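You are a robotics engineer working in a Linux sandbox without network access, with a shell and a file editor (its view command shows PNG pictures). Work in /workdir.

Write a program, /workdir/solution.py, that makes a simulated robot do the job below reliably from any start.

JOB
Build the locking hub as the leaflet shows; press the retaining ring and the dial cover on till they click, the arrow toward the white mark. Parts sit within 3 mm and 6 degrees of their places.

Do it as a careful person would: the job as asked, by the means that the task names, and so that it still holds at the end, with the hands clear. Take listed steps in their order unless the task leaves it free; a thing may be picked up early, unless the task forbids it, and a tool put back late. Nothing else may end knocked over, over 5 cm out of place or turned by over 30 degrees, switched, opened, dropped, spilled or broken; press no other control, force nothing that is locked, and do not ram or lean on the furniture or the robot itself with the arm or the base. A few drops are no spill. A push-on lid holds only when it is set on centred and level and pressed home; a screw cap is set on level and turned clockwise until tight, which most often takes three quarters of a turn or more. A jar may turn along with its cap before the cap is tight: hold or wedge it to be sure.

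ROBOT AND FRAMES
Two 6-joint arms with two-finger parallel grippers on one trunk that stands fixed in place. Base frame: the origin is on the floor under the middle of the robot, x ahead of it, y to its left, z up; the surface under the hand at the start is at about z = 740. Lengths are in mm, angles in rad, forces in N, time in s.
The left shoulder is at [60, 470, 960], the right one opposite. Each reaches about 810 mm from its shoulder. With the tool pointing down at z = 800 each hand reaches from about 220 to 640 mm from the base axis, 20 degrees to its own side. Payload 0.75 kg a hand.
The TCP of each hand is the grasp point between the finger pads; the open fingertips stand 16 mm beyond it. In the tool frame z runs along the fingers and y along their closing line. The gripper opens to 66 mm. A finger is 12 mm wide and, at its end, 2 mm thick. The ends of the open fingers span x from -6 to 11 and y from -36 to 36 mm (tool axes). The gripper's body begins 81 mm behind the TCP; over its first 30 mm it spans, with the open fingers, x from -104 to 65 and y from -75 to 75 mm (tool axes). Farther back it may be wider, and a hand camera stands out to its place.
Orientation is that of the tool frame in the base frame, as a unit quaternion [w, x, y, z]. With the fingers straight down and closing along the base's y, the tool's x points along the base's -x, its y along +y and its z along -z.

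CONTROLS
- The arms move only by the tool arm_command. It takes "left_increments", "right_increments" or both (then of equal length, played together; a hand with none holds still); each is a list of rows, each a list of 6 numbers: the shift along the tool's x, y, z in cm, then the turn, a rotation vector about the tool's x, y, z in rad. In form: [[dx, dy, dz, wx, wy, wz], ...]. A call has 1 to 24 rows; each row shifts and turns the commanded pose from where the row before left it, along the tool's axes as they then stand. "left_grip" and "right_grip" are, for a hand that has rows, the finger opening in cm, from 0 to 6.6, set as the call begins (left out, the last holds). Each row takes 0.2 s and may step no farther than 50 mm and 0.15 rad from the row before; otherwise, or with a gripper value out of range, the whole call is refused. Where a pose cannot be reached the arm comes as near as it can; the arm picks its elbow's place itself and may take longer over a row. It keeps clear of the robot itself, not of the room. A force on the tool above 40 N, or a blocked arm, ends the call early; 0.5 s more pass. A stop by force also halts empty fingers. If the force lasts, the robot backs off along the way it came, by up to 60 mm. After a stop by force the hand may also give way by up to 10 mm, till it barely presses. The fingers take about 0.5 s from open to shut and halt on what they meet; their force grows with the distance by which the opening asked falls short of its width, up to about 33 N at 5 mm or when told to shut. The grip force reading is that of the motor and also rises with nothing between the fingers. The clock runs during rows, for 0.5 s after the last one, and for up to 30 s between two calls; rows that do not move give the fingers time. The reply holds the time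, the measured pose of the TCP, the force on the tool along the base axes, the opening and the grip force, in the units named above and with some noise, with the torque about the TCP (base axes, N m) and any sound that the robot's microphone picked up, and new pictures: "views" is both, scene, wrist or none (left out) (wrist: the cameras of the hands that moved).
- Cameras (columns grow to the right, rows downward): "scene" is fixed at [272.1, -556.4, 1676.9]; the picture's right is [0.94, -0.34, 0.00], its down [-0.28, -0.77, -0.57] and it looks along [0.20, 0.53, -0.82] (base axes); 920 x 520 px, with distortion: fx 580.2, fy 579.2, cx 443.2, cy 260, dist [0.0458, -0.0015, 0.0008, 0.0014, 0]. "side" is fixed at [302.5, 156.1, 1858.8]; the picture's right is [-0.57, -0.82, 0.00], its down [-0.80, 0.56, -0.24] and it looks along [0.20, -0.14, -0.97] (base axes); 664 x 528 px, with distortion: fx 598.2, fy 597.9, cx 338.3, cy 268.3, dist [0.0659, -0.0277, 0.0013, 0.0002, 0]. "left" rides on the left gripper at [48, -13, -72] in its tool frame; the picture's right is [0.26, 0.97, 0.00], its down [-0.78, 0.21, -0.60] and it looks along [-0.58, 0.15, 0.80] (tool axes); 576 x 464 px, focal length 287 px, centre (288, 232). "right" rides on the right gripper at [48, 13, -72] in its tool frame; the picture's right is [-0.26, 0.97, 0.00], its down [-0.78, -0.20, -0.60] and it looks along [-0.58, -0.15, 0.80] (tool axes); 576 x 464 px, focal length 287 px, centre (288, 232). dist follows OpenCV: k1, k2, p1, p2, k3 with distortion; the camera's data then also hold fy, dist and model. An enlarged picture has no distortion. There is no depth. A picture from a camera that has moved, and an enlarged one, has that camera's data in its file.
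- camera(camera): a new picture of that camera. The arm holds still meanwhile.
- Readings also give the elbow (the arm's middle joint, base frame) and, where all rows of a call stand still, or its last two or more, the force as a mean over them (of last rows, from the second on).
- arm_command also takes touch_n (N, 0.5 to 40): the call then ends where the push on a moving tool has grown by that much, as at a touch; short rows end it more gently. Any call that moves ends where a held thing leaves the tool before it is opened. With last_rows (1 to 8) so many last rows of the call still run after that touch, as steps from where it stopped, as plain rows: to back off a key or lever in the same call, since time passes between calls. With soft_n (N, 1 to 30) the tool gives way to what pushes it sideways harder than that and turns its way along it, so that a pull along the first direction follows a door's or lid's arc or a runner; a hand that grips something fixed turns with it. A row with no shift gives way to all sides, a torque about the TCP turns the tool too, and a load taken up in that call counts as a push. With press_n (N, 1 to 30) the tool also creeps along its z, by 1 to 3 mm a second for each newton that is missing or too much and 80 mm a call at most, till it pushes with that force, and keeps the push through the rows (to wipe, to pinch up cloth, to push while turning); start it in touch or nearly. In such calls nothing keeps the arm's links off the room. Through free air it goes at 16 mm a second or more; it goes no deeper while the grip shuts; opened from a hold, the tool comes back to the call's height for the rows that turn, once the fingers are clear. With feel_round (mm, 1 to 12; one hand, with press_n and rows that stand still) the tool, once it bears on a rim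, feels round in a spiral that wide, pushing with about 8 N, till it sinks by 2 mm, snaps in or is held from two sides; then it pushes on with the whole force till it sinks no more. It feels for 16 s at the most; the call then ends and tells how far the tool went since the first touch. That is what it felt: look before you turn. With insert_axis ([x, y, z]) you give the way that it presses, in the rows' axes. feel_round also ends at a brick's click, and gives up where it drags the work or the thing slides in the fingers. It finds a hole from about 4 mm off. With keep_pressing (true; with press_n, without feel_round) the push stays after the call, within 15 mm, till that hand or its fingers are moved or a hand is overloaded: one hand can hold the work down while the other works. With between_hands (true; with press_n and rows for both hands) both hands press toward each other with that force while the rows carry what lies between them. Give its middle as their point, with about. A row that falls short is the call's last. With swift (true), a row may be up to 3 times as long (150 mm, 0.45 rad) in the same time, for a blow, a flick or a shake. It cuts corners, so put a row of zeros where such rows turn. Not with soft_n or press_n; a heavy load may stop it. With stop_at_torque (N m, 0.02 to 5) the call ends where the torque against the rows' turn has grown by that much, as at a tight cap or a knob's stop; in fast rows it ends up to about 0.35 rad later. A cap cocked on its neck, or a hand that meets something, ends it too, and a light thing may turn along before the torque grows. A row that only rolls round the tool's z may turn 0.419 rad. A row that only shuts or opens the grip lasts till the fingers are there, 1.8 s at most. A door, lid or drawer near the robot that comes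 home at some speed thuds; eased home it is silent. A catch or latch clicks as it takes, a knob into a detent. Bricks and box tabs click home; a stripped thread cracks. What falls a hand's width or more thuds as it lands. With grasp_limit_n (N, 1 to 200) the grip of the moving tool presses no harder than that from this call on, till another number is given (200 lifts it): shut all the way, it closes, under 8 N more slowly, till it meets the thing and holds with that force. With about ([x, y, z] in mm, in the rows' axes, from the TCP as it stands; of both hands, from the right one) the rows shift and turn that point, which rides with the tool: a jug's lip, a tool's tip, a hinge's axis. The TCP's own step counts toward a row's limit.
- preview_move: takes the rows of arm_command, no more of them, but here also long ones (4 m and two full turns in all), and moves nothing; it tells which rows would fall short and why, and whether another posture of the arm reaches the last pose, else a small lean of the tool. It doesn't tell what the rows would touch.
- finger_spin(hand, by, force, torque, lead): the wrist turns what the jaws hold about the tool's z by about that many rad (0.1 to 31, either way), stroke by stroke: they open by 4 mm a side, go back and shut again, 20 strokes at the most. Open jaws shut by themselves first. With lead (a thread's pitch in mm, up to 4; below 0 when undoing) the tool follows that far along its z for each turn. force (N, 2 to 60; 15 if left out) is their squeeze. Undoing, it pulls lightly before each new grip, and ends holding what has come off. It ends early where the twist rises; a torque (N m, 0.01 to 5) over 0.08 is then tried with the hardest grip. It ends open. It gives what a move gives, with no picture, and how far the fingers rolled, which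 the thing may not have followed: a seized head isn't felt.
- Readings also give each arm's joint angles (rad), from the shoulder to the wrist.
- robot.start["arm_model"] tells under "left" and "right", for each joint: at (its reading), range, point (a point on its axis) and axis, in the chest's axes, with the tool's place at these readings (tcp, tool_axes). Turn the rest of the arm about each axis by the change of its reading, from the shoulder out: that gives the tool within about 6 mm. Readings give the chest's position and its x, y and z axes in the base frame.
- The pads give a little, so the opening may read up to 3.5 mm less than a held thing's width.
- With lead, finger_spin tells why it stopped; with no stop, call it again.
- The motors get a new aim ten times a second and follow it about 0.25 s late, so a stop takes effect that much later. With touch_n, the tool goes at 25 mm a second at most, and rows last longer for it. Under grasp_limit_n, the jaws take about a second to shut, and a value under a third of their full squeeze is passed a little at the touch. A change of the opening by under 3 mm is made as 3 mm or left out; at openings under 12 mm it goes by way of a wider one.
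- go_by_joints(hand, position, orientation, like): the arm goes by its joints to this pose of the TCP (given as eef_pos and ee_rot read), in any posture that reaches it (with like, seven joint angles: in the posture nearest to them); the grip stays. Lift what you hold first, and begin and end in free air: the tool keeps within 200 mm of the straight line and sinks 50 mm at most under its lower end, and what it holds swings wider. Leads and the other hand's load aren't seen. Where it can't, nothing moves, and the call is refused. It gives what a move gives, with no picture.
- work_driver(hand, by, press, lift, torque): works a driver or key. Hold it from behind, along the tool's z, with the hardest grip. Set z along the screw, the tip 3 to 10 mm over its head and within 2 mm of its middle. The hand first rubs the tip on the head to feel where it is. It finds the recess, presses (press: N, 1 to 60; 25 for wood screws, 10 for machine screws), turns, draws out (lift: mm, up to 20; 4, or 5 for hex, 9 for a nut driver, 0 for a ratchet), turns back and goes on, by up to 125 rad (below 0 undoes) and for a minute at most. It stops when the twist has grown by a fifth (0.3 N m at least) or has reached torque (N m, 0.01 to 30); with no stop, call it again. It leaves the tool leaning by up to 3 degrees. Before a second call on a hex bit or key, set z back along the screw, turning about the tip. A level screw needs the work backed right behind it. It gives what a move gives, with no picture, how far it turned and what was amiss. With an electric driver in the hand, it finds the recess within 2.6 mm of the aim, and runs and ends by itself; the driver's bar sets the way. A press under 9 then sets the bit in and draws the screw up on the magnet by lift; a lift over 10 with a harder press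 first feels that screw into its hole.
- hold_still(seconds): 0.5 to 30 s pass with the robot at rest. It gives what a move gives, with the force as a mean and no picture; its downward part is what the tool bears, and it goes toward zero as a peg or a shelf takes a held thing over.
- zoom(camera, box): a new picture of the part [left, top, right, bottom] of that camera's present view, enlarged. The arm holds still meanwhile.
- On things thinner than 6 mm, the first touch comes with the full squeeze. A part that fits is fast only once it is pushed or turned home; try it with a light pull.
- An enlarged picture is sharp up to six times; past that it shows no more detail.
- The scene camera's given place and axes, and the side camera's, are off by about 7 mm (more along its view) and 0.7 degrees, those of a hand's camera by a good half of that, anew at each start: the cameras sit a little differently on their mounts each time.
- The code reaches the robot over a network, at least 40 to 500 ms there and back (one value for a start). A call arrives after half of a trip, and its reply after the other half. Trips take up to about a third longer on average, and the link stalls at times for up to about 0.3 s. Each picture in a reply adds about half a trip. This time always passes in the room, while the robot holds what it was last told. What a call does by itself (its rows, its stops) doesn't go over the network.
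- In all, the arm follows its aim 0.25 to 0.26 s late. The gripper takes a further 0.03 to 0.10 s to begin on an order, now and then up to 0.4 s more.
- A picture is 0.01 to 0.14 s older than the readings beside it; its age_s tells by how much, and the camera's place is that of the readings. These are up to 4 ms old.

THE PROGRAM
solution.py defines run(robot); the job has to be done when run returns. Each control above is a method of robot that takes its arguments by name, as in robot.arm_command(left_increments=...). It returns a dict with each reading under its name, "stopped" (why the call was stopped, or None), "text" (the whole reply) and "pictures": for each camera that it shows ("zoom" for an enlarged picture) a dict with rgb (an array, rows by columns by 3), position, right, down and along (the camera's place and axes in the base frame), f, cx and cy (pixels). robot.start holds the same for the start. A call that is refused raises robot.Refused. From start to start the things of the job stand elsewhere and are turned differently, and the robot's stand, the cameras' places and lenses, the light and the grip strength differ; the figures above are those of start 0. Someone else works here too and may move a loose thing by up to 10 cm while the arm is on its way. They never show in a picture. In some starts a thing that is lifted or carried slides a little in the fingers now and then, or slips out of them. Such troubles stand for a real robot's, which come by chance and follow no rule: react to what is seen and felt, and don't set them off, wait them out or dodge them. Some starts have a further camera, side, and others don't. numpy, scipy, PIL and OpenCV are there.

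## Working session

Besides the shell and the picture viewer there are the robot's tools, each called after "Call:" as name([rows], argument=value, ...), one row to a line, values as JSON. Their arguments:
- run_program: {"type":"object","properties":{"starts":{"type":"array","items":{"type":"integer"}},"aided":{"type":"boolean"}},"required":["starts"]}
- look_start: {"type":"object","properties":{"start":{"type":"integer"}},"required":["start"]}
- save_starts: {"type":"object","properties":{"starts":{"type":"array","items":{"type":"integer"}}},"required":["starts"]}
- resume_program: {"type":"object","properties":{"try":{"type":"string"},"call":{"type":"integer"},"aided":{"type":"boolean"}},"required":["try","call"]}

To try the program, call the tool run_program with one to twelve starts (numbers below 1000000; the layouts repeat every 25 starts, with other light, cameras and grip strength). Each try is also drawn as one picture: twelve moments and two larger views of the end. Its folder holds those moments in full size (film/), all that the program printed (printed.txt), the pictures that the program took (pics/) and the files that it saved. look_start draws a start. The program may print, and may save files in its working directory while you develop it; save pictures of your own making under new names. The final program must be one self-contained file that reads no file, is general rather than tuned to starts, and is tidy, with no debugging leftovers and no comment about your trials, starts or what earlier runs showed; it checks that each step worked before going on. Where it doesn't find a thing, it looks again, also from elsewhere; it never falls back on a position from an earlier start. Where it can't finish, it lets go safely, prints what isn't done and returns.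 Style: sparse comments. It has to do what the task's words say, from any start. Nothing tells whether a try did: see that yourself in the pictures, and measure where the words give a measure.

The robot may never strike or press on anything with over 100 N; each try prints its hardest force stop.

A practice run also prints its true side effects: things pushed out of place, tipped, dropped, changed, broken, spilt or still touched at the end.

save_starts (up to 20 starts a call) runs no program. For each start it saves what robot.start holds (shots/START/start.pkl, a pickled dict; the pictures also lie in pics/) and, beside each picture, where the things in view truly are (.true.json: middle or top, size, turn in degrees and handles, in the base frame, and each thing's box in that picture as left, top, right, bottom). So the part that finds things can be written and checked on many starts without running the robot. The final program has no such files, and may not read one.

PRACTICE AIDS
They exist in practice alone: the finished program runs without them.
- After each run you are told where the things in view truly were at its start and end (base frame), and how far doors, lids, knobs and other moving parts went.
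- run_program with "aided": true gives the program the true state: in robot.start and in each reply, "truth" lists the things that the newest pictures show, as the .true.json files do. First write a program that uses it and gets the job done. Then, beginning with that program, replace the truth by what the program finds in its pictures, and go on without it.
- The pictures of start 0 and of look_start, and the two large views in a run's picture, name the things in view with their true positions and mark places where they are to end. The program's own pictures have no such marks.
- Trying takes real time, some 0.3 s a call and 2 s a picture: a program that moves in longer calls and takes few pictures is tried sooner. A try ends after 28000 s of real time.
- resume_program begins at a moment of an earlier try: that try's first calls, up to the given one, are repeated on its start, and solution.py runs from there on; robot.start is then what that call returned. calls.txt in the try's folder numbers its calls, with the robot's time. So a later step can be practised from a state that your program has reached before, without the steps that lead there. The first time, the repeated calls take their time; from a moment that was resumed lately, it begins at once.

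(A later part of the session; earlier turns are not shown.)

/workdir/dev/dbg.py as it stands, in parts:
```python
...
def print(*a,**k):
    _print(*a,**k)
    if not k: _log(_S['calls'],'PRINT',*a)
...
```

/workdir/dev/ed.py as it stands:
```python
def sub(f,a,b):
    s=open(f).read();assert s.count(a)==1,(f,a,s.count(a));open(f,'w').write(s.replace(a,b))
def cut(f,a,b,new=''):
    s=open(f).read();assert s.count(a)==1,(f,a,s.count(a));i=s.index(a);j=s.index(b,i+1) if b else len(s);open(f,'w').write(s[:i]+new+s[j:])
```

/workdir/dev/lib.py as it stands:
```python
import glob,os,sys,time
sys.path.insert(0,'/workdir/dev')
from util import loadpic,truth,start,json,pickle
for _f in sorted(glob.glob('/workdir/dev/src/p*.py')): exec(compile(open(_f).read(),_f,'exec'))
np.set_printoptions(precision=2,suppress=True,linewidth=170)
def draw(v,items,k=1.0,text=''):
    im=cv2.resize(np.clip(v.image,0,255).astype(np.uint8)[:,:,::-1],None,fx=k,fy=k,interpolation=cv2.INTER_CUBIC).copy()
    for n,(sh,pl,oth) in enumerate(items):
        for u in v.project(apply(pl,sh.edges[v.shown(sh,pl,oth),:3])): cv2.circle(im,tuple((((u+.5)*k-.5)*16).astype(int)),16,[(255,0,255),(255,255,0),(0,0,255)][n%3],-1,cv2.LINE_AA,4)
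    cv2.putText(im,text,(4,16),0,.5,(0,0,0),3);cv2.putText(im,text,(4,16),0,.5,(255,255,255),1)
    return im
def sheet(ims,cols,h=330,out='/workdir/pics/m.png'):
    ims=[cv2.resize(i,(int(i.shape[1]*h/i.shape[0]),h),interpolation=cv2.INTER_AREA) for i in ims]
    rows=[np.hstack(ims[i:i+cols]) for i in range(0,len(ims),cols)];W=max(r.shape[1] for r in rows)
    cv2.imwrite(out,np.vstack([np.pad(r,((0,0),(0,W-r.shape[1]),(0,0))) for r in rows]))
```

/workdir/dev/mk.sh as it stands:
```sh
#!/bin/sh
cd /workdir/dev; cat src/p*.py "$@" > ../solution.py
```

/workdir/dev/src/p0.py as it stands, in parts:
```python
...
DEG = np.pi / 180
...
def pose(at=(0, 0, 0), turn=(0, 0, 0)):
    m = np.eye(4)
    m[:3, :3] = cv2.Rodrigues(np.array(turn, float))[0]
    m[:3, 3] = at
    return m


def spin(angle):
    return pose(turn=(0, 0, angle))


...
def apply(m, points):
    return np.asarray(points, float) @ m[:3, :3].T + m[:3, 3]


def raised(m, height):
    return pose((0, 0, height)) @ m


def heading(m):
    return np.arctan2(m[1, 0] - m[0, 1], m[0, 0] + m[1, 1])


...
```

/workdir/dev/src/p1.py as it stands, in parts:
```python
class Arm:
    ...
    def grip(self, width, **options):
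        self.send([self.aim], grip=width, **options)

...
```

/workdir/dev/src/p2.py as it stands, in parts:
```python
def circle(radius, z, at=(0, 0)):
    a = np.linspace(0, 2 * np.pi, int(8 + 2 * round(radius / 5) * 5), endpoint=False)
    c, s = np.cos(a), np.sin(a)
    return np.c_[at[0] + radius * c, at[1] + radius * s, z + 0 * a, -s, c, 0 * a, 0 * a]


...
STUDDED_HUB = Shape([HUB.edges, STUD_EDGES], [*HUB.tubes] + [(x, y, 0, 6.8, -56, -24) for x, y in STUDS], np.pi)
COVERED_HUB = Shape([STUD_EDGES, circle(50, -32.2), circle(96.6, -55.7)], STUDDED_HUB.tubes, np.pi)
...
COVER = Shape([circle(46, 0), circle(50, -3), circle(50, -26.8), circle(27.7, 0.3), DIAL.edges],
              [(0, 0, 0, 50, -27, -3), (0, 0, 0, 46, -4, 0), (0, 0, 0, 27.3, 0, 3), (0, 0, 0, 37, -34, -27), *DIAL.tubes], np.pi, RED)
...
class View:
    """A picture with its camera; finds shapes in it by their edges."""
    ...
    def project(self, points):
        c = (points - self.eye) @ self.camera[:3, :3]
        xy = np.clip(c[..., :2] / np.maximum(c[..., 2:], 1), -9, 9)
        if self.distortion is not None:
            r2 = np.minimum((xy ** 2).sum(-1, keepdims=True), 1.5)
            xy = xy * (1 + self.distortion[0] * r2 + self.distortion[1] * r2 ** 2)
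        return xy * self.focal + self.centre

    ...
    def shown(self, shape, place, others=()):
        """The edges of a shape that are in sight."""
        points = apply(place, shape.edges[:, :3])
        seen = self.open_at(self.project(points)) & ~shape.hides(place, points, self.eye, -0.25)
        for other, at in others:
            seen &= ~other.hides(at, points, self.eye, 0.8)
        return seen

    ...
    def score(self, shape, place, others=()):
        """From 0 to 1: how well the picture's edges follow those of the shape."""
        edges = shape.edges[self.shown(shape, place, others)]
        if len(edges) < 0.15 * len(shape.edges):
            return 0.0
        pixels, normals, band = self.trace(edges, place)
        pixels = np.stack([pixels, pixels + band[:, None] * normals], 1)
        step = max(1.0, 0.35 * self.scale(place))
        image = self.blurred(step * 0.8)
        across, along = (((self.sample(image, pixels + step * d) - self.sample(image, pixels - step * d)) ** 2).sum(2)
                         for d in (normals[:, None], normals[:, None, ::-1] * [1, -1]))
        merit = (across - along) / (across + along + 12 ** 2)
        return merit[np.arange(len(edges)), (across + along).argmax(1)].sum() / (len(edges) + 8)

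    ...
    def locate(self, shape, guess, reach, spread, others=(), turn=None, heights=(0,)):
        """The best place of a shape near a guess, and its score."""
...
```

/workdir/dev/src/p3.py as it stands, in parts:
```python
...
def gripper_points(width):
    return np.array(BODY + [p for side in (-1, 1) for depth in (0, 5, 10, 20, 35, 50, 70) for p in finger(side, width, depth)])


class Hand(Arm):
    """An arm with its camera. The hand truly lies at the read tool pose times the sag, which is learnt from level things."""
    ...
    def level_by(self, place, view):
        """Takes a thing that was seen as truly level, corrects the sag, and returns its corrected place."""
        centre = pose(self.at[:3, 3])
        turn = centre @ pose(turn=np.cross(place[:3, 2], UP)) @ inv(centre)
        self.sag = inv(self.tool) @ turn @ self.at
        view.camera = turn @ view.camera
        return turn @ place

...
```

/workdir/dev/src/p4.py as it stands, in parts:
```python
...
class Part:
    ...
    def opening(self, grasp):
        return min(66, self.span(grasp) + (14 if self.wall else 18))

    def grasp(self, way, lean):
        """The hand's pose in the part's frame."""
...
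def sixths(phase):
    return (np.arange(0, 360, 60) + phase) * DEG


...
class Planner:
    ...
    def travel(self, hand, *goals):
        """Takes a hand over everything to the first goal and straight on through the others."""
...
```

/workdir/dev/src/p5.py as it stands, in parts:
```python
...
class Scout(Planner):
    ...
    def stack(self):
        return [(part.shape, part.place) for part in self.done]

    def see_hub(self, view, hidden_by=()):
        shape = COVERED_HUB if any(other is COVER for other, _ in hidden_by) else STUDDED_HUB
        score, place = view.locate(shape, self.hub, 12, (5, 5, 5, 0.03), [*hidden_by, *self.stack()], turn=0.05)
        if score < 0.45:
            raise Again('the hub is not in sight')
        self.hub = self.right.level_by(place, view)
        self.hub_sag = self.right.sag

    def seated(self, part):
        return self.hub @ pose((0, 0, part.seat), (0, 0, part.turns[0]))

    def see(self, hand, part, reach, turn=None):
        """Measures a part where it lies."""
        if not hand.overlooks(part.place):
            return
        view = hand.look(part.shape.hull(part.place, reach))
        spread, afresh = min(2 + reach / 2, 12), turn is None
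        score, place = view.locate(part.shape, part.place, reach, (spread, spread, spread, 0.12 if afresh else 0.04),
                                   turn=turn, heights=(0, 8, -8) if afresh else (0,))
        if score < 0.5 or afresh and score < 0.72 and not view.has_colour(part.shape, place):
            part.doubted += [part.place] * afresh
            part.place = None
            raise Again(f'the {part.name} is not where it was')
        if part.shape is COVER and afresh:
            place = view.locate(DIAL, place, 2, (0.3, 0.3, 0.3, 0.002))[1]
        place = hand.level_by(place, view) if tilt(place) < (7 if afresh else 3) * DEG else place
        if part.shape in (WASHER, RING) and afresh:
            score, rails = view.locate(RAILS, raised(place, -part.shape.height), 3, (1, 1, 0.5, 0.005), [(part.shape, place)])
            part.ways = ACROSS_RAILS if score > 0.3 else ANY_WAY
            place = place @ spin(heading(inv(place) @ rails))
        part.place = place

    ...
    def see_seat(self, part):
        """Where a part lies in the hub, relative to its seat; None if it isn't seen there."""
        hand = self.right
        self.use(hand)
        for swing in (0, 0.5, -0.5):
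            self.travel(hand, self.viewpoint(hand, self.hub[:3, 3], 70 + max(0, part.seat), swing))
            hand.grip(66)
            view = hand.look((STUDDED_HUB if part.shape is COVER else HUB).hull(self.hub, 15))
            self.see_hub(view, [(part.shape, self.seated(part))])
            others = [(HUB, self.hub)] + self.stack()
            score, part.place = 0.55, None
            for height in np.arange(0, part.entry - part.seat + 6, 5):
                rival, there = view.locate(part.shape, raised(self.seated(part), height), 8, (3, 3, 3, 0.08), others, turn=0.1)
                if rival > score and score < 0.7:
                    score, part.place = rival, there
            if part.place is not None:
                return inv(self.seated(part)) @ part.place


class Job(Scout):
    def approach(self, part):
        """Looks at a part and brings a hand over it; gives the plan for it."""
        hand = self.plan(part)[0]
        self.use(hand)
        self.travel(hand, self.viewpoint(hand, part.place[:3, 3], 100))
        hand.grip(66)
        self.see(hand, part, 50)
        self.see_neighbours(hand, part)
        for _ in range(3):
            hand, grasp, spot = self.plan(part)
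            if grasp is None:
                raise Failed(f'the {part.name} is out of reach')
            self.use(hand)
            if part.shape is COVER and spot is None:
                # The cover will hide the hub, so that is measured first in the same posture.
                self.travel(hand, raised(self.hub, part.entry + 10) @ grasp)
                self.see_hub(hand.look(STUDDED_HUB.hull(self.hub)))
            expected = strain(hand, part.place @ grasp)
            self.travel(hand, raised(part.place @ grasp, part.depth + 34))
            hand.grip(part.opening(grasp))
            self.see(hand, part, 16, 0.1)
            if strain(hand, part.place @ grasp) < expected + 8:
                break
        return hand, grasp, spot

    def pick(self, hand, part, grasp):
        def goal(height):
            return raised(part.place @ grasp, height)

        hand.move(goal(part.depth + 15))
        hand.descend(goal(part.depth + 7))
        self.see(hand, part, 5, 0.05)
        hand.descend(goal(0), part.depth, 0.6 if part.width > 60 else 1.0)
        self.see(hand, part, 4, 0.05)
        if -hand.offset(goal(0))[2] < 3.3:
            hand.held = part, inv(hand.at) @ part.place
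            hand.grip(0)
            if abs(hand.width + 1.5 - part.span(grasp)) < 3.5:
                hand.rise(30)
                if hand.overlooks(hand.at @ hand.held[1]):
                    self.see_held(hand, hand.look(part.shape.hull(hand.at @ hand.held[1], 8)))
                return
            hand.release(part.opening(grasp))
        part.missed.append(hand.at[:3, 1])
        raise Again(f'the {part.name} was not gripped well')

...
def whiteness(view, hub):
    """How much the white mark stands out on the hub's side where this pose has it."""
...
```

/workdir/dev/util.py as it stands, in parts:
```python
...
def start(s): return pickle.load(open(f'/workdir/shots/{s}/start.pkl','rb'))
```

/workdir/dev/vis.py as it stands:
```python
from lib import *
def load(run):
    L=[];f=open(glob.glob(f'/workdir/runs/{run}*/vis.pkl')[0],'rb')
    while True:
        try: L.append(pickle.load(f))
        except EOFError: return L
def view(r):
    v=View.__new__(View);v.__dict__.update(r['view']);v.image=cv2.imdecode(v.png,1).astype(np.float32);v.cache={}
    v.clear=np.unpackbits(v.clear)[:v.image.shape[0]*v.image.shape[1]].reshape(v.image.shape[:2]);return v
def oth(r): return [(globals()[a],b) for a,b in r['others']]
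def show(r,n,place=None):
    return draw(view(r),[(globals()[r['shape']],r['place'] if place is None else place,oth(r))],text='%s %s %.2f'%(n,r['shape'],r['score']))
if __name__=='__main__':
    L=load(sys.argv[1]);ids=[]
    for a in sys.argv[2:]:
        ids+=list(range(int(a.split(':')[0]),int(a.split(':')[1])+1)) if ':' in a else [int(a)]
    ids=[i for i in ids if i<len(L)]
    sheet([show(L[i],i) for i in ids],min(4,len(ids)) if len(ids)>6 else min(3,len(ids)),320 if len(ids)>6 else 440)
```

View /workdir/pics/m.png

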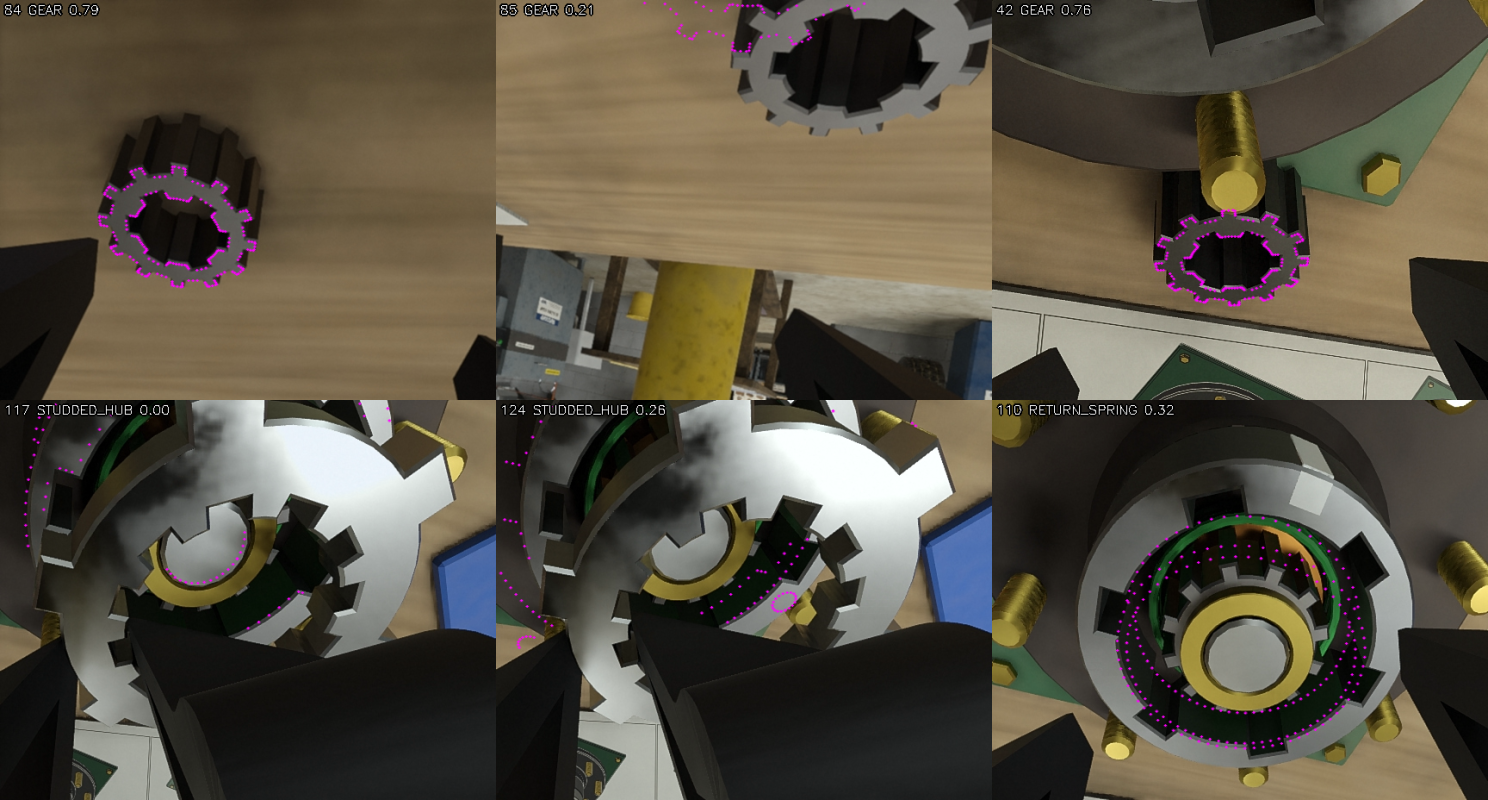

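```bash
cd /workdir/dev; python3 - <<'E'
from ed import *
sub('src/p2.py',"if len(edges) < 0.15 * len(shape.edges):","if len(edges) < min(0.15 * len(shape.edges), 30):")
E
python3 - <<'E'
from vis import *
B=load('036_start17');ims=[]
for i in (117,124,131,138,145,152,164):
    r=B[i];v=view(r);sh=globals()[r['shape']]
    s,m=v.locate(sh,r['guess'],r['reach'],r['spread'],oth(r),**r['k'])
    print(i,round(s,2),(m-r['guess'])[:3,3],m[:2,2]/DEG,heading(m)/DEG,v.shown(sh,m,oth(r)).sum(),len(sh.edges));r['score']=s;ims.append(show(r,i,m))
# gripper outline
st=start(0);hs=[Hand(type('R',(),{'start':st}),s) for s in('left','right')]
out=[]
for cam in('scene','side'):
    v=View(st['pictures'][cam])
    for h in hs:
        P=v.project(apply(h.tool,gripper_points(66)));lo=np.maximum(P.min(0)-25,0).astype(int);hi=(P.max(0)+25).astype(int);k=4
        im=np.clip(255*(v.image/255)**.55,0,255).astype(np.uint8)[lo[1]:hi[1],lo[0]:hi[0],::-1]
        if im.size==0: continue
        im=cv2.resize(im,None,fx=k,fy=k,interpolation=cv2.INTER_CUBIC)
        for z,c in((-81,(0,0,255)),(-111,(0,255,0))):
            Q=(v.project(apply(h.tool,[(-104,-75,z),(65,-75,z),(65,75,z),(-104,75,z)]))-lo+.5)*k
            cv2.polylines(im,[Q.astype(np.int32)],True,c,1)
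        for p in ((0,0,0),h.lens.eye): cv2.circle(im,tuple(((v.project(apply(h.tool,[p]))[0]-lo+.5)*k).astype(int)),4,(255,0,255),-1)
        out.append(im)
sheet(out[:3]+ims[:3],3,440)
E
```

```text
117 0.76 [ 0.6   1.28 -0.17] [ 0.14 -0.24] -1.614093842853987 57 488
124 0.78 [ 0.47  1.06 -0.53] [0.07 0.12] -1.702064355088818 61 488
131 0.79 [ 0.52  1.01 -0.49] [ 0.1  -0.05] -1.7341967090566326 66 488
138 0.76 [ 0.34  1.64 -0.04] [0.06 0.02] -1.6597898659343924 63 488
145 0.77 [ 0.18  1.4  -0.59] [-0.1  -0.09] -0.6863007573237228 59 488
152 0.78 [ 0.35  0.99 -0.22] [0.   0.02] -1.6675348143355295 64 488
164 0.77 [ 0.38  1.4  -0.35] [ 0.19 -0.14] -1.6868970124948026 66 488
```

View /workdir/pics/m.png

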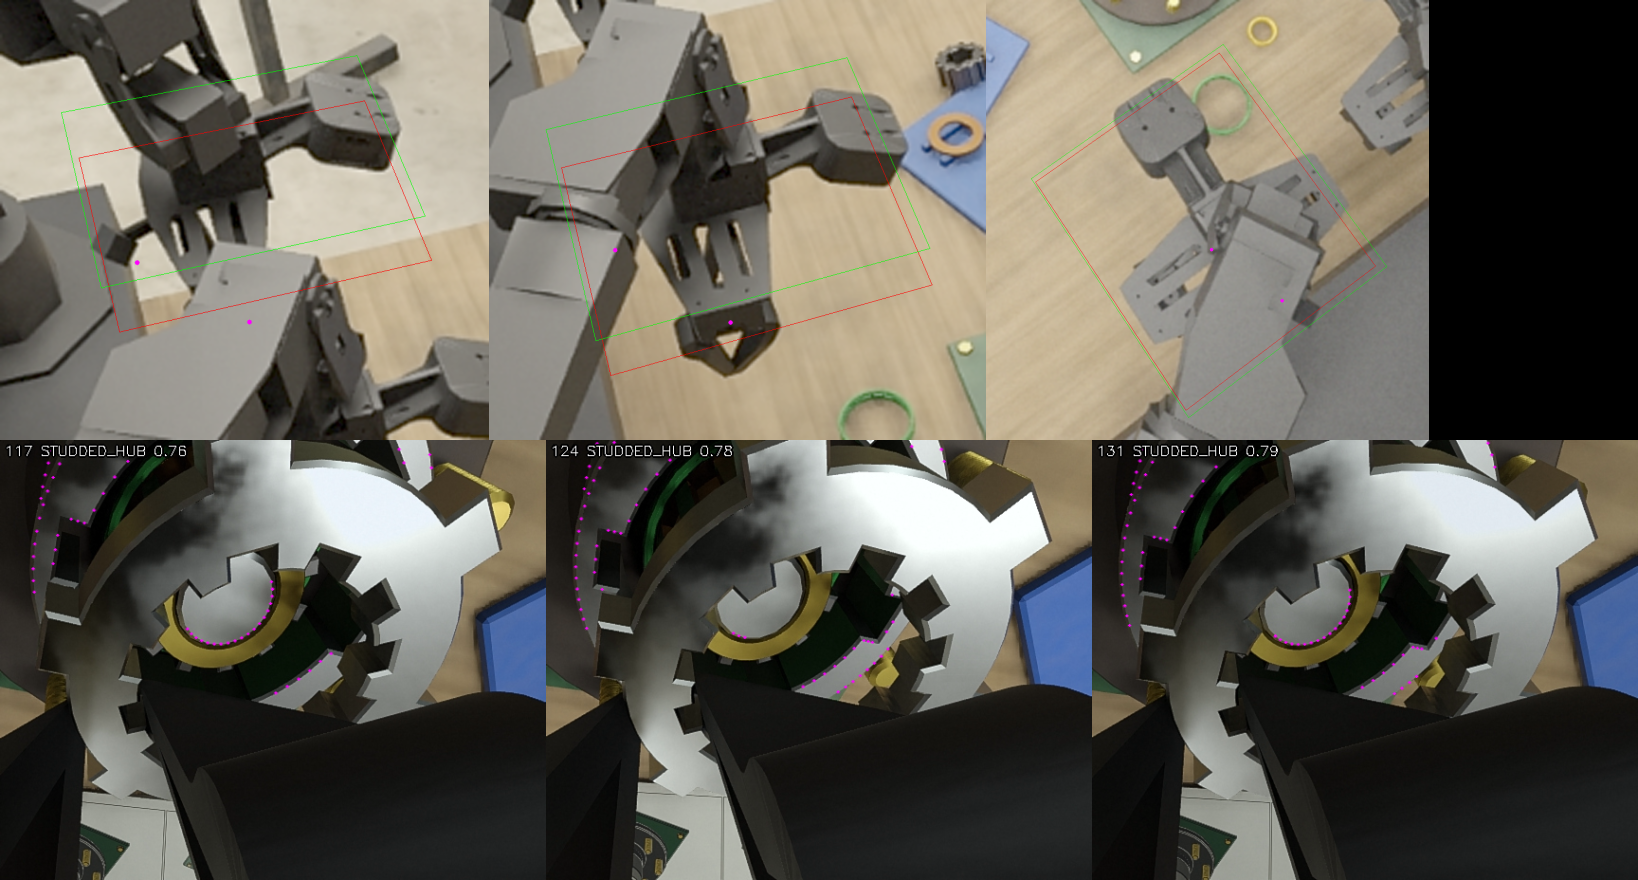

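```bash
cd /workdir/dev
python3 - <<'E'
from ed import *
cut('src/p5.py',"    def see_hub(self","    def seated",'''    def see_hub(self, view, hidden_by=()):
        """Measures the hub anew if enough of it is in sight."""
        shape = COVERED_HUB if any(other is COVER for other, _ in hidden_by) else STUDDED_HUB
        score, place = view.locate(shape, self.hub, 12, (5, 5, 5, 0.03), [*hidden_by, *self.stack()], turn=0.05)
        if score > 0.45:
            self.hub = self.right.level_by(place, view)
            self.hub_sag = self.right.sag
        return score > 0.45

''')
sub('src/p5.py',"""            self.see_hub(view, [(part.shape, self.seated(part))])
""","""            if not self.see_hub(view, [(part.shape, self.seated(part))]):
                continue
""")
sub('src/p5.py',"""        spread, afresh = min(2 + reach / 2, 12), turn is None
        score, place = view.locate(part.shape, part.place, reach, (spread, spread, spread, 0.12 if afresh else 0.04),
                                   turn=turn, heights=(0, 8, -8) if afresh else (0,))
""","""        afresh, wide = turn is None, reach > 20
        score, place = view.locate(part.shape, part.place, reach, (12, 12, 12, 0.12) if wide else (4, 4, 4, 0.04),
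                                   turn=turn, heights=(0, 8, -8) if wide else (0,))
""")
sub('src/p5.py',"(7 if afresh else 3)","(7 if wide else 3)")
sub('src/p5.py',"""            self.travel(hand, raised(part.place @ grasp, part.depth + 34))
            hand.grip(part.opening(grasp))
            self.see(hand, part, 16, 0.1)
""","""            back = np.interp(grasp[2, 0], (-0.8, -0.5), (45, 0))
            self.travel(hand, raised(part.place @ grasp, part.depth + 34 - back / 3) @ pose((0, 0, -back)))
            hand.grip(part.opening(grasp))
            self.see(hand, part, 30, 0.2)
""")
sub('src/p5.py',"self.see(hand, part, 5, 0.05)","self.see(hand, part, 7, 0.05)")
E
./mk.sh dbg.py
```

```text
(no output)
```

Call:
run_program(starts=[8,17,15,6,12,13], aided=true)

```text
start 8: the program ran to its end; ended at 725 s after 488 calls; force stops 0; side effects: none; picture: runs/037_start8/film.png
truly, at the start (base frame, mm): thrust washer middle [470.0, 151.0, 762.0], turned -88.0 degrees; drive gear middle [732.0, 190.0, 753.0], turned 78.0 degrees; return spring middle [614.0, 52.0, 757.0], turned 22.0 degrees; dial spring middle [373.0, -271.0, 746.0], turned 61.0 degrees; clutch ring middle [377.0, -158.0, 746.0], turned -165.0 degrees; cam cup middle [393.0, -466.0, 753.0], turned -128.0 degrees; retaining ring middle [472.0, 61.0, 762.0], turned -88.0 degrees; dial cover middle [591.0, -362.0, 766.0], turned 81.0 degrees; parts board middle [526.0, 107.0, 750.0], turned -88.0 degrees
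truly, at the end (base frame, mm): thrust washer middle [560.0, -150.0, 797.0], turned -166.0 degrees; drive gear middle [560.0, -150.0, 812.0], turned -30.0 degrees; return spring middle [559.0, -149.0, 802.0], turned -24.0 degrees; dial spring middle [559.0, -150.0, 843.0], turned 27.0 degrees; clutch ring middle [560.0, -150.0, 815.0], turned -150.0 degrees; cam cup middle [559.0, -151.0, 834.0], turned -103.0 degrees; retaining ring middle [560.0, -150.0, 828.0], turned -100.0 degrees; dial cover middle [560.0, -150.0, 848.0], turned -89.0 degrees
the thrust washer is not where it was

start 17: the program ran to its end; ended at 745 s after 466 calls; force stops 1, the hardest at 43 N; side effects: none; picture: runs/037_start17/film.png
truly, at the start (base frame, mm): thrust washer middle [520.0, 223.0, 762.0], turned -127.0 degrees; drive gear middle [740.0, 210.0, 753.0], turned 14.0 degrees; return spring middle [397.0, -103.0, 747.0], turned 112.0 degrees; dial spring middle [395.0, -391.0, 746.0], turned 40.0 degrees; clutch ring middle [409.0, -287.0, 746.0], turned -37.0 degrees; cam cup middle [328.0, -476.0, 753.0], turned 172.0 degrees; retaining ring middle [467.0, 151.0, 762.0], turned -127.0 degrees; dial cover middle [577.0, -414.0, 766.0], turned 136.0 degrees; parts board middle [537.0, 154.0, 750.0], turned -127.0 degrees
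truly, at the end (base frame, mm): thrust washer middle [560.0, -150.0, 797.0], turned 163.0 degrees; drive gear middle [560.0, -150.0, 812.0], turned -90.0 degrees; return spring middle [561.0, -150.0, 802.0], turned 96.0 degrees; dial spring middle [560.0, -150.0, 843.0], turned 23.0 degrees; clutch ring middle [560.0, -150.0, 815.0], turned -30.0 degrees; cam cup middle [560.0, -150.0, 834.0], turned 139.0 degrees; retaining ring middle [560.0, -150.0, 828.0], turned 171.0 degrees; dial cover middle [560.0, -150.0, 848.0], turned 91.0 degrees; parts board middle [537.0, 154.0, 750.0], turned -127.0 degrees

start 15: the program ran to its end; ended at 778 s after 522 calls; force stops 1, the hardest at 40 N; side effects: none; picture: runs/037_start15/film.png
truly, at the start (base frame, mm): thrust washer middle [553.0, 189.0, 762.0], turned -107.0 degrees; drive gear middle [690.0, 124.0, 763.0], turned -2.0 degrees; return spring middle [377.0, -121.0, 747.0], turned -39.0 degrees; dial spring middle [410.0, 31.0, 746.0], turned 149.0 degrees; clutch ring middle [484.0, -335.0, 746.0], turned -1.0 degrees; cam cup middle [326.0, -347.0, 753.0], turned 46.0 degrees; retaining ring middle [527.0, 103.0, 762.0], turned -107.0 degrees; dial cover middle [678.0, -481.0, 766.0], turned -3.0 degrees
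truly, at the end (base frame, mm): thrust washer middle [560.0, -150.0, 797.0], turned -166.0 degrees; drive gear middle [560.0, -150.0, 812.0], turned 90.0 degrees; return spring middle [560.0, -150.0, 802.0], turned -52.0 degrees; dial spring middle [560.0, -150.0, 843.0], turned 120.0 degrees; clutch ring middle [560.0, -150.0, 815.0], turned 30.0 degrees; cam cup middle [560.0, -150.0, 834.0], turned 108.0 degrees; retaining ring middle [560.0, -150.0, 828.0], turned -165.0 degrees; dial cover middle [560.0, -150.0, 848.0], turned -90.0 degrees
the drive gear is not where it was
the dial cover is not in the fingers

start 6: the program ran to its end; ended at 573 s after 439 calls; force stops 0; side effects: none; picture: runs/037_start6/film.png
truly, at the start (base frame, mm): thrust washer middle [426.0, 168.0, 762.0], turned -84.0 degrees; drive gear middle [496.0, 215.0, 763.0], turned -9.0 degrees; return spring middle [404.0, -171.0, 747.0], turned -51.0 degrees; dial spring middle [500.0, -499.0, 746.0], turned 70.0 degrees; clutch ring middle [672.0, -354.0, 746.0], turned 54.0 degrees; cam cup middle [346.0, -330.0, 753.0], turned -74.0 degrees; retaining ring middle [436.0, 79.0, 762.0], turned -84.0 degrees; dial cover middle [508.0, -371.0, 766.0], turned -118.0 degrees; parts board middle [486.0, 129.0, 750.0], turned -84.0 degrees
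truly, at the end (base frame, mm): thrust washer middle [560.0, -150.0, 797.0], turned -165.0 degrees; drive gear middle [560.0, -150.0, 812.0], turned -90.0 degrees; return spring middle [560.0, -150.0, 802.0], turned -69.0 degrees; dial spring middle [561.0, -151.0, 843.0], turned 98.0 degrees; clutch ring middle [560.0, -150.0, 815.0], turned 91.0 degrees; cam cup middle [561.0, -151.0, 834.0], turned -32.0 degrees; retaining ring middle [560.0, -150.0, 828.0], turned -63.0 degrees; dial cover middle [560.0, -150.0, 848.0], turned -90.0 degrees; parts board middle [486.0, 129.0, 750.0], turned -84.0 degrees

start 12: the program ran to its end; ended at 520 s after 379 calls; force stops 1, the hardest at 48 N; side effects: none; picture: runs/037_start12/film.png
truly, at the start (base frame, mm): thrust washer middle [539.0, 210.0, 762.0], turned -107.0 degrees; drive gear middle [647.0, 106.0, 763.0], turned 57.0 degrees; return spring middle [432.0, 93.0, 752.0], turned 73.0 degrees; dial spring middle [420.0, -531.0, 746.0], turned 83.0 degrees; clutch ring middle [347.0, -291.0, 746.0], turned 97.0 degrees; cam cup middle [362.0, -409.0, 753.0], turned 45.0 degrees; retaining ring middle [512.0, 124.0, 762.0], turned -107.0 degrees; dial cover middle [546.0, -400.0, 766.0], turned -42.0 degrees; parts board middle [578.0, 150.0, 750.0], turned -107.0 degrees
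truly, at the end (base frame, mm): thrust washer middle [560.0, -150.0, 797.0], turned -151.0 degrees; drive gear middle [560.0, -150.0, 812.0], turned -150.0 degrees; return spring middle [432.0, 93.0, 752.0], turned 73.0 degrees; dial spring middle [420.0, -531.0, 746.0], turned 83.0 degrees; clutch ring middle [347.0, -291.0, 746.0], turned 97.0 degrees; cam cup middle [362.0, -409.0, 753.0], turned 45.0 degrees; retaining ring middle [512.0, 124.0, 762.0], turned -107.0 degrees; dial cover middle [546.0, -400.0, 766.0], turned -42.0 degrees; leaflet middle [859.0, -264.0, 873.0], turned -93.0 degrees
the retaining ring is not where it was
the retaining ring was not gripped well
the retaining ring is not where it was
the retaining ring is not where it was
the retaining ring is not where it was
the retaining ring is not where it was

                    ~^^^^^^^^^^^^^
  File "solution.py", line 1186, in fit
    self.fetch(part)
    ~~~~~~~~~~^^^^^^
  File "solution.py", line 1083, in fetch
    hand, grasp, spot = self.approach(part)
                        ~~~~~~~~~~~~~^^^^^^
  File "solution.py", line 1029, in approach
    raise Failed(f'the {part.name} is out of reach')
<run_path>.Failed: the retaining ring is out of reach

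start 13: the program ran to its end; ended at 821 s after 543 calls; force stops 0; side effects: none; picture: runs/037_start13/film.png
truly, at the start (base frame, mm): thrust washer middle [533.0, 43.0, 762.0], turned -99.0 degrees; drive gear middle [399.0, 10.0, 753.0], turned 6.0 degrees; return spring middle [315.0, -147.0, 747.0], turned -91.0 degrees; dial spring middle [702.0, -571.0, 746.0], turned -141.0 degrees; clutch ring middle [375.0, -268.0, 746.0], turned -154.0 degrees; cam cup middle [617.0, -419.0, 753.0], turned 93.0 degrees; retaining ring middle [519.0, -46.0, 762.0], turned -99.0 degrees; dial cover middle [451.0, -512.0, 766.0], turned 45.0 degrees; parts board middle [580.0, -10.0, 750.0], turned -99.0 degrees
truly, at the end (base frame, mm): thrust washer middle [560.0, -250.0, 797.0], turned 179.0 degrees; drive gear middle [560.0, -250.0, 812.0], turned -30.0 degrees; return spring middle [559.0, -250.0, 802.0], turned -123.0 degrees; dial spring middle [559.0, -250.0, 843.0], turned -97.0 degrees; clutch ring middle [560.0, -251.0, 815.0], turned -150.0 degrees; cam cup middle [560.0, -250.0, 834.0], turned 120.0 degrees; retaining ring middle [560.0, -250.0, 828.0], turned -65.0 degrees; dial cover middle [560.0, -250.0, 848.0], turned -90.0 degrees
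the retaining ring does not go in
the retaining ring is not in the fingers
```

```bash
cd /workdir/dev; sed -n '/fit dial cover/,$p' ../runs/037_start17/log.txt | grep -v "  T " | cut -c1-150 | head -14; grep '!!' ../runs/037_start17/log.txt | cut -c1-200; echo; sed -n '/fit retaining/,$p' ../runs/037_start12/log.txt | cut -c1-170 | head -70
```

```text
410 fit dial cover
  410 plan (0) right lean 19 q [ 0.01 -0.71  1.31  0.31  0.8  -0.97] spot None
  412 grip (1) 66 -> 66.0
   v163 COVER r50 0.70 [ 577.4 -415.4  771.3] d [-1.9  3.4 -4.2] tilt [0.1 0.2] yaw 43.8 4.8s
   v164 DIAL r2 0.56 [ 577.5 -415.4  771.5] d [0.  0.  0.2] tilt [0.1 0.2] yaw 43.7 0.2s
  413 plan (0) right lean 19 q [ 0.03 -0.71  1.32  0.3   0.78 -0.93] spot None
   v165 STUDDED_HUB r12 0.80 [ 562.9 -158.1  825.6] d [ 0.2 -2.8 -1. ] tilt [0.  1.5] yaw -2.1 0.3s
  418 grip (1) 31 -> 30.9
   v166 COVER r30 0.80 [ 577.  -408.4  771. ] d [-0.6  6.7 -0.6] tilt [ 1.1 -3.5] yaw 44.3 0.2s
419 pick right dial cover 
  422 descend True -1.0,0.7,6 -0.6,0.9,2 -0.4,0.1,-1
   v167 COVER r7 0.75 [ 578.6 -412.1  771.7] d [0.2 0.7 0.9] tilt [-0.1 -0.2] yaw 44.5 0.1s
  432 descend True -0.5,-0.4,16 1.5,-0.9,15 3.0,-0.8,14 1.8,-0.6,13 0.4,-0.0,12 0.3,0.3,11 -0.6,-0.4,8 -0.6,-0.6,5 -0.3,-0.4,2 -0.4,-0.5,-0
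   v168 COVER r4 0.69 [ 578.7 -411.9  772. ] d [0.1 0.4 0.3] tilt [-0.1 -0.1] yaw 44.7 0.2s
  244 !! heard: snap
  460 !! heard: snap
  461 !! stopped in row 1 (right hand): the force on the tool passed its limit at 43 N (the readings are from after the stop); the commanded pose is now the measured one

170 fit retaining ring
  170 plan (0) right lean 29 q [ 0.15 -0.37  0.78  0.    0.76  0.16] spot None
  172 grip (1) 66 -> 66.0
   v87 RING r50 0.70 [ 703.8 -373.2  748.7] d [11.2  2.5 -6. ] tilt [ -4.8 -12.3] yaw 0.9 0.2s
   v88 RAILS r3 0.32 [ 701.  -370.8  743.6] d [-2.8  2.4 -0.1] tilt [ -5.2 -12.2] yaw -30.2 0.4s
  173 plan (0) right lean 19 q [ 0.13 -0.32  0.71  0.06  0.77  0.49] spot None
      T leaflet [807.0, -267.0, 873.0] -101.0 0
  175 grip (1) 58 -> 58.0
   v89 RING r30 0.39 [ 738.  -390.   756.3] d [ 34.1 -16.7   7.6] tilt [-10.6 -10.5] yaw -29.6 0.4s
176 PRINT the retaining ring is not where it was
176 recover
      T leaflet [808.0, -267.0, 873.0] -101.0 0
177 survey
  spot 110 RING 0.53/0.37/0.28/0.21/0.16/0.00/0.21/0.16/0.19/0.15/0.00/0.19/0.17/0.20/0.20/0.24/0.20/0.00/0.00/0.16
  spot 131 HUB 0.57 RING 0.49/0.39/0.25/0.24/0.19/0.00/0.21/0.17/0.00/0.00/0.15/0.29/0.24/0.29/0.28/0.00/0.15/0.00/0.16/0.24
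  spot 151 RING 0.62/0.52/0.17/0.20/0.00/0.21/0.16/0.20/0.18/0.22/0.00/0.24/0.17/0.20/0.00/0.00/0.00/0.00/0.00/0.21
  199 survey (22) hub [ 560. -149.  828.] board 676 thrust [0. 1.] drive [0. 1.] retaining [ -93. -656.] return [0. 4.] clutch [-1.  1.] cam [-2.  2.] dial [ 97. 661.] di
  199 plan (0) right lean 20 q [-0.17 -0.83  1.67 -0.01  0.92  0.02] spot None
  202 grip (1) 66 -> 66.0
   v151 RING r50 0.56 [ 420.1 -532.1  756.1] d [ 0.7 -0.1  2.2] tilt [-10.6   9.2] yaw 0.4 0.5s
   v152 RAILS r3 0.00 [ 420.1 -532.1  751.1] d [0. 0. 0.] tilt [-10.6   9.2] yaw 0.4 0.2s
  203 plan (0) right lean 8 q [-0.17 -1.    2.    0.04  0.4  -1.8 ] spot None
  205 grip (1) 58 -> 58.0
   v153 RING r30 0.52 [ 425.  -526.3  726.9] d [  4.8   5.8 -29.2] tilt [-18.2   5. ] yaw -0.6 0.5s
206 pick right retaining ring 
  207 !! stopped in row 3 (right hand): the force on the tool passed its limit at 48 N (the readings are from after the stop); the commanded pose is now the measured one
  209 descend False -1.8,-3.2,15 -0.7,-2.4,16 0.4,-1.5,16(F8)
   v154 RING r7 0.61 [ 428.  -523.1  728.2] d [3.1 3.2 1.3] tilt [-16.6   3.3] yaw -0.9 0.1s
  211 descend False -3.0,-4.3,26 -1.7,-4.4,26(F19)
   v155 RING r4 0.61 [ 428.  -523.6  728.2] d [-0.  -0.5 -0. ] tilt [-15.    2.5] yaw -1.0 0.1s
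212 PRINT the retaining ring was not gripped well
212 recover
  213 plan (0) right lean 20 q [-0.12 -0.81  1.74 -0.05  0.71 -0.06] spot None
  216 grip (1) 66 -> 66.0
   v156 RING r50 0.60 [ 427.4 -540.   707.4] d [ -0.6 -16.4 -20.8] tilt [-12.7  13.6] yaw 0.2 0.5s
217 PRINT the retaining ring is not where it was
217 recover
218 survey
  spot 177 RING 0.53/0.28/0.31/0.16/0.22/0.00/0.21/0.16/0.16/0.22/0.00/0.18/0.15/0.24/0.17/0.19/0.17/0.20/0.19/0.00
  spot 197 RING 0.53/0.15/0.34/0.24/0.18/0.15/0.31/0.00/0.00/0.00/0.00/0.00/0.00/0.00/0.00/0.19/0.00/0.24/0.00/0.20
  spot 217 RING 0.62/0.53/0.22/0.16/0.00/0.20/0.22/0.15/0.19/0.22/0.00/0.18/0.20/0.23/0.20/0.00/0.00/0.00/0.21/0.00
  spot 237 RING 0.21/0.20/0.17/0.15/0.19/0.17/0.33/0.19/0.00/0.32/0.18/0.17/0.00/0.15/0.18/0.17/0.00/0.00/0.18/0.18
  248 grip (1) 66 -> 66.0
  251 grip (1) 66 -> 66.0
  254 grip (1) 66 -> 66.0
  255 survey (37) hub [ 560. -149.  828.] board 1227 thrust [0. 1.] drive [0. 1.] retaining [ 231. -491.] return [0. 4.] clutch [-1.  1.] cam [-2.  2.] dial [ 97. 661.] d
  255 plan (0) right lean 14 q [ 0.16 -0.27  0.63 -0.1   0.62  0.79] spot None
  257 grip (1) 66 -> 66.0
   v269 RING r50 0.76 [ 740.9 -381.1  747. ] d [ -2.5 -14.2 -10. ] tilt [-16.3  -5.3] yaw 0.5 0.3s
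   v270 RAILS r3 0.32 [ 735.8 -378.9  741.8] d [-5.1  2.1 -0.2] tilt [-15.4  -7.4] yaw 3.1 0.3s
  258 plan (0) right lean 19 q [ 0.14 -0.29  0.73 -0.06  0.5   0.33] spot None
      T leaflet [834.0, -267.0, 873.0] -97.0 0
      T leaflet [835.0, -267.0, 873.0] -97.0 0
  260 grip (1) 58 -> 58.0
   v271 RING r30 0.15 [ 756.6 -366.9  753.7] d [15.8 14.1  6.7] tilt [-16.2  -3.7] yaw 3.0 0.3s
261 PRINT the retaining ring is not where it was
261 recover
262 survey
  spot 292 RING 0.59/0.00/0.00/0.00/0.00/0.00/0.00/0.00/0.00/0.00 RING 0.65/0.00/0.00/0.00/0.00/0.00/0.00/0.00/0.00/0.00 RING 0.30/0.25/0.00/0.00/0.29/0.00/0.19/0.00/0.00
  270 survey (8) hub [ 560. -149.  828.] board 1440 thrust [0. 1.] drive [0. 1.] retaining [ 249. -516.] return [0. 4.] clutch [-1.  1.] cam [-2.  2.] dial [ 97. 661.] di
  270 plan (0) right lean 51 q [ 0.13 -0.23  0.58 -0.12  0.56 -0.03] spot [ 620. -480.]
  273 grip (1) 66 -> 66.0
   v292 RING r50 0.39 [ 769.4 -385.7  761.6] d [8.6 6.4 4.3] tilt [5.8 5.5] yaw -0.1 0.5s
274 PRINT the retaining ring is not where it was
274 recover
275 survey
  spot 313 RING 0.36/0.27/0.16/0.20/0.00/0.57/0.17/0.21/0.18/0.16/0.20/0.00/0.20/0.25/0.16/0.17/0.21/0.00/0.00/0.00
  spot 333 RING 0.49/0.16/0.33/0.25/0.24/0.18/0.27/0.00/0.30/0.00/0.26/0.26/0.00/0.19/0.27/0.17/0.22/0.00/0.19/0.00
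  spot 353 RING 0.61/0.15/0.22/0.00/0.56/0.20/0.18/0.16/0.19/0.22/0.00/0.23/0.19/0.17/0.19/0.00/0.00/0.00/0.00/0.00
  spot 373 RING 0.25/0.20/0.18/0.19/0.18/0.20/0.17/0.17/0.20/0.32/0.00/0.32/0.16/0.23/0.00/0.18/0.17/0.18/0.00/0.00
```

```bash
cd /workdir/dev; sed -n '1,8p' ../runs/037_start12/log.txt | cut -c1-420; python3 - <<'E'
from vis import *
A=load('037_start12');B=load('037_start17')
ims=[]
for i,r in enumerate(A[:40]):
    if r['shape']=='RING' and r['score']>.3: print(i,round(r['score'],2),r['place'][:3,3]);ims.append(show(r,i))
ims=ims[:3]
r=B[164];ims.append(show(r,164));ims.append(show(B[166],166))
st=start(12);v=View(st['pictures']['scene']);ims.append(draw(v,[]))
sheet(ims,3,400)
E
```

```text
0 survey
  12 calibrate (0) [-0.44  1.79  3.76]
   v1 HUB r60 0.83 [ 560.4 -147.6  827.9] d [ 3.6  0.6 -0.7] tilt [-0.3 -1. ] yaw -0.8 0.4s
  spot 33 HUB 0.83 COVER 0.66 RETURN_SPRING 0.83 DIAL_SPRING 0.80/0.85 WASHER 0.92 RING 0.56/0.30/0.28/0.47/0.32/0.27/0.39/0.17/0.22/0.00/0.21/0.17/0.19/0.14/0.20/0.00/0.16/0.19/0.24/0.18 CUP 0.90 CLUTCH 0.82 GEAR 0.00/0.00/0.00/0.73
  12 survey (12) hub [ 560. -149.  827.] board 183 thrust [4. 5.] drive [3. 3.] retaining [ 181. -500.] return [0. 4.] clutch [-1.  1.] cam [-2.  2.] dial [ 97. 661.] dial [-1.  1.]
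12 fit thrust washer
  12 plan (0) left lean 10 q [-0.42 -0.4   0.79 -0.15  1.25 -1.16] spot [300.  60.]
  15 grip (1) 66 -> 66.0
7 0.56 [ 692.57 -375.79  754.74]
8 0.3 [ 344.44 -291.87  761.84]
10 0.47 [ 360.76 -411.35  754.34]
11 0.32 [ 228.97 -520.    756.53]
13 0.39 [651.84 109.26 766.3 ]
```

View /workdir/pics/m.png

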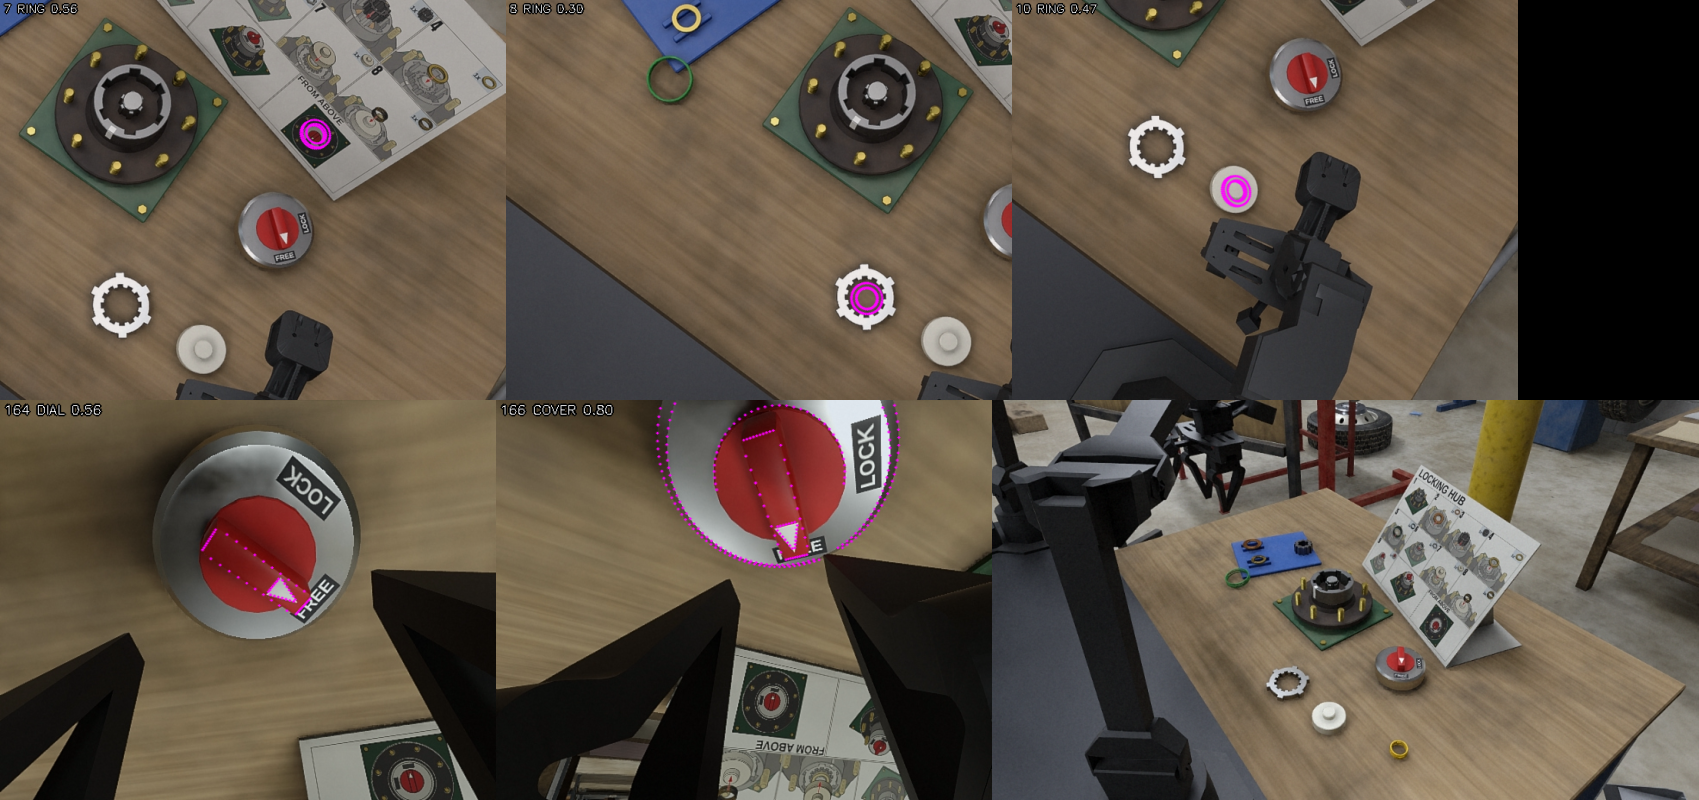

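```bash
cd /workdir/dev; cat > t9.py <<'E'
from vis import *
def first(run,cond):
    f=open(run+'/vis.pkl','rb')
    while True:
        try: r=pickle.load(f)
        except EOFError: return
        if cond(r): return r
if __name__=='__main__':
  ims=[];seen=set()
  for run in sorted(glob.glob('/workdir/runs/03[4-9]_*')+glob.glob('/workdir/runs/04*'))[::-1]:
    s=run.split('_')[-1]
    if s in seen: continue
    seen.add(s)
    r=first(run,lambda r:r['shape']=='HUB' and r['reach']==60)
    if r is None: continue
    v=view(r);m=r['place']
    w=[whiteness(v,m@spin(t)) for t in sixths(0)]
    print(s,np.round(w),round(heading(m)/DEG))
    c=v.project(apply(m,[(0,0,-5)]))[0].astype(int);im=v.image.astype(np.uint8)[max(0,c[1]-110):,max(0,c[0]-100):][:190,:200,::-1].copy();cv2.putText(im,s,(2,12),0,.4,(0,255,255),1);ims.append(im)
  sheet(ims,6,260)
E
python3 t9.py
```

```text
start8 [  0.   0.   0. 108.  -1.   0.] -3
start6 [  0.   0.   0. 113.  -4.   0.] -3
start17 [0. 0. 0. 0. 0. 0.] -2
start15 [ 0.  0.  0. 80. -0.  0.] 0
start13 [ 0.  0.  0. 98.  0.  0.] -3
start12 [  0.   0.   0. 131.   0.   0.] -1
start2 [  0.   0.   0. 101.  -2.   0.] -5
start14 [  0.   0.   0. 119.   0.   0.] -1
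start11 [  0.   0.   0. 123.  -5.   0.] 1
start10 [  0.   0.   0. 113.   0.   0.] 2
start9 [  0.   0.   0. 115.  -1.   0.] 0
start7 [  0.   0.   0. 115.  -3.   0.] 3
start5 [ 0.  0.  0. 92. -1.  0.] -1
start4 [  0.   0.   0. 121.  -1.   0.] 2
start3 [  0.   0.   0. 126.   0.   0.] 1
start1 [  0.   0.   0. 127.  -0.   0.] 2
```

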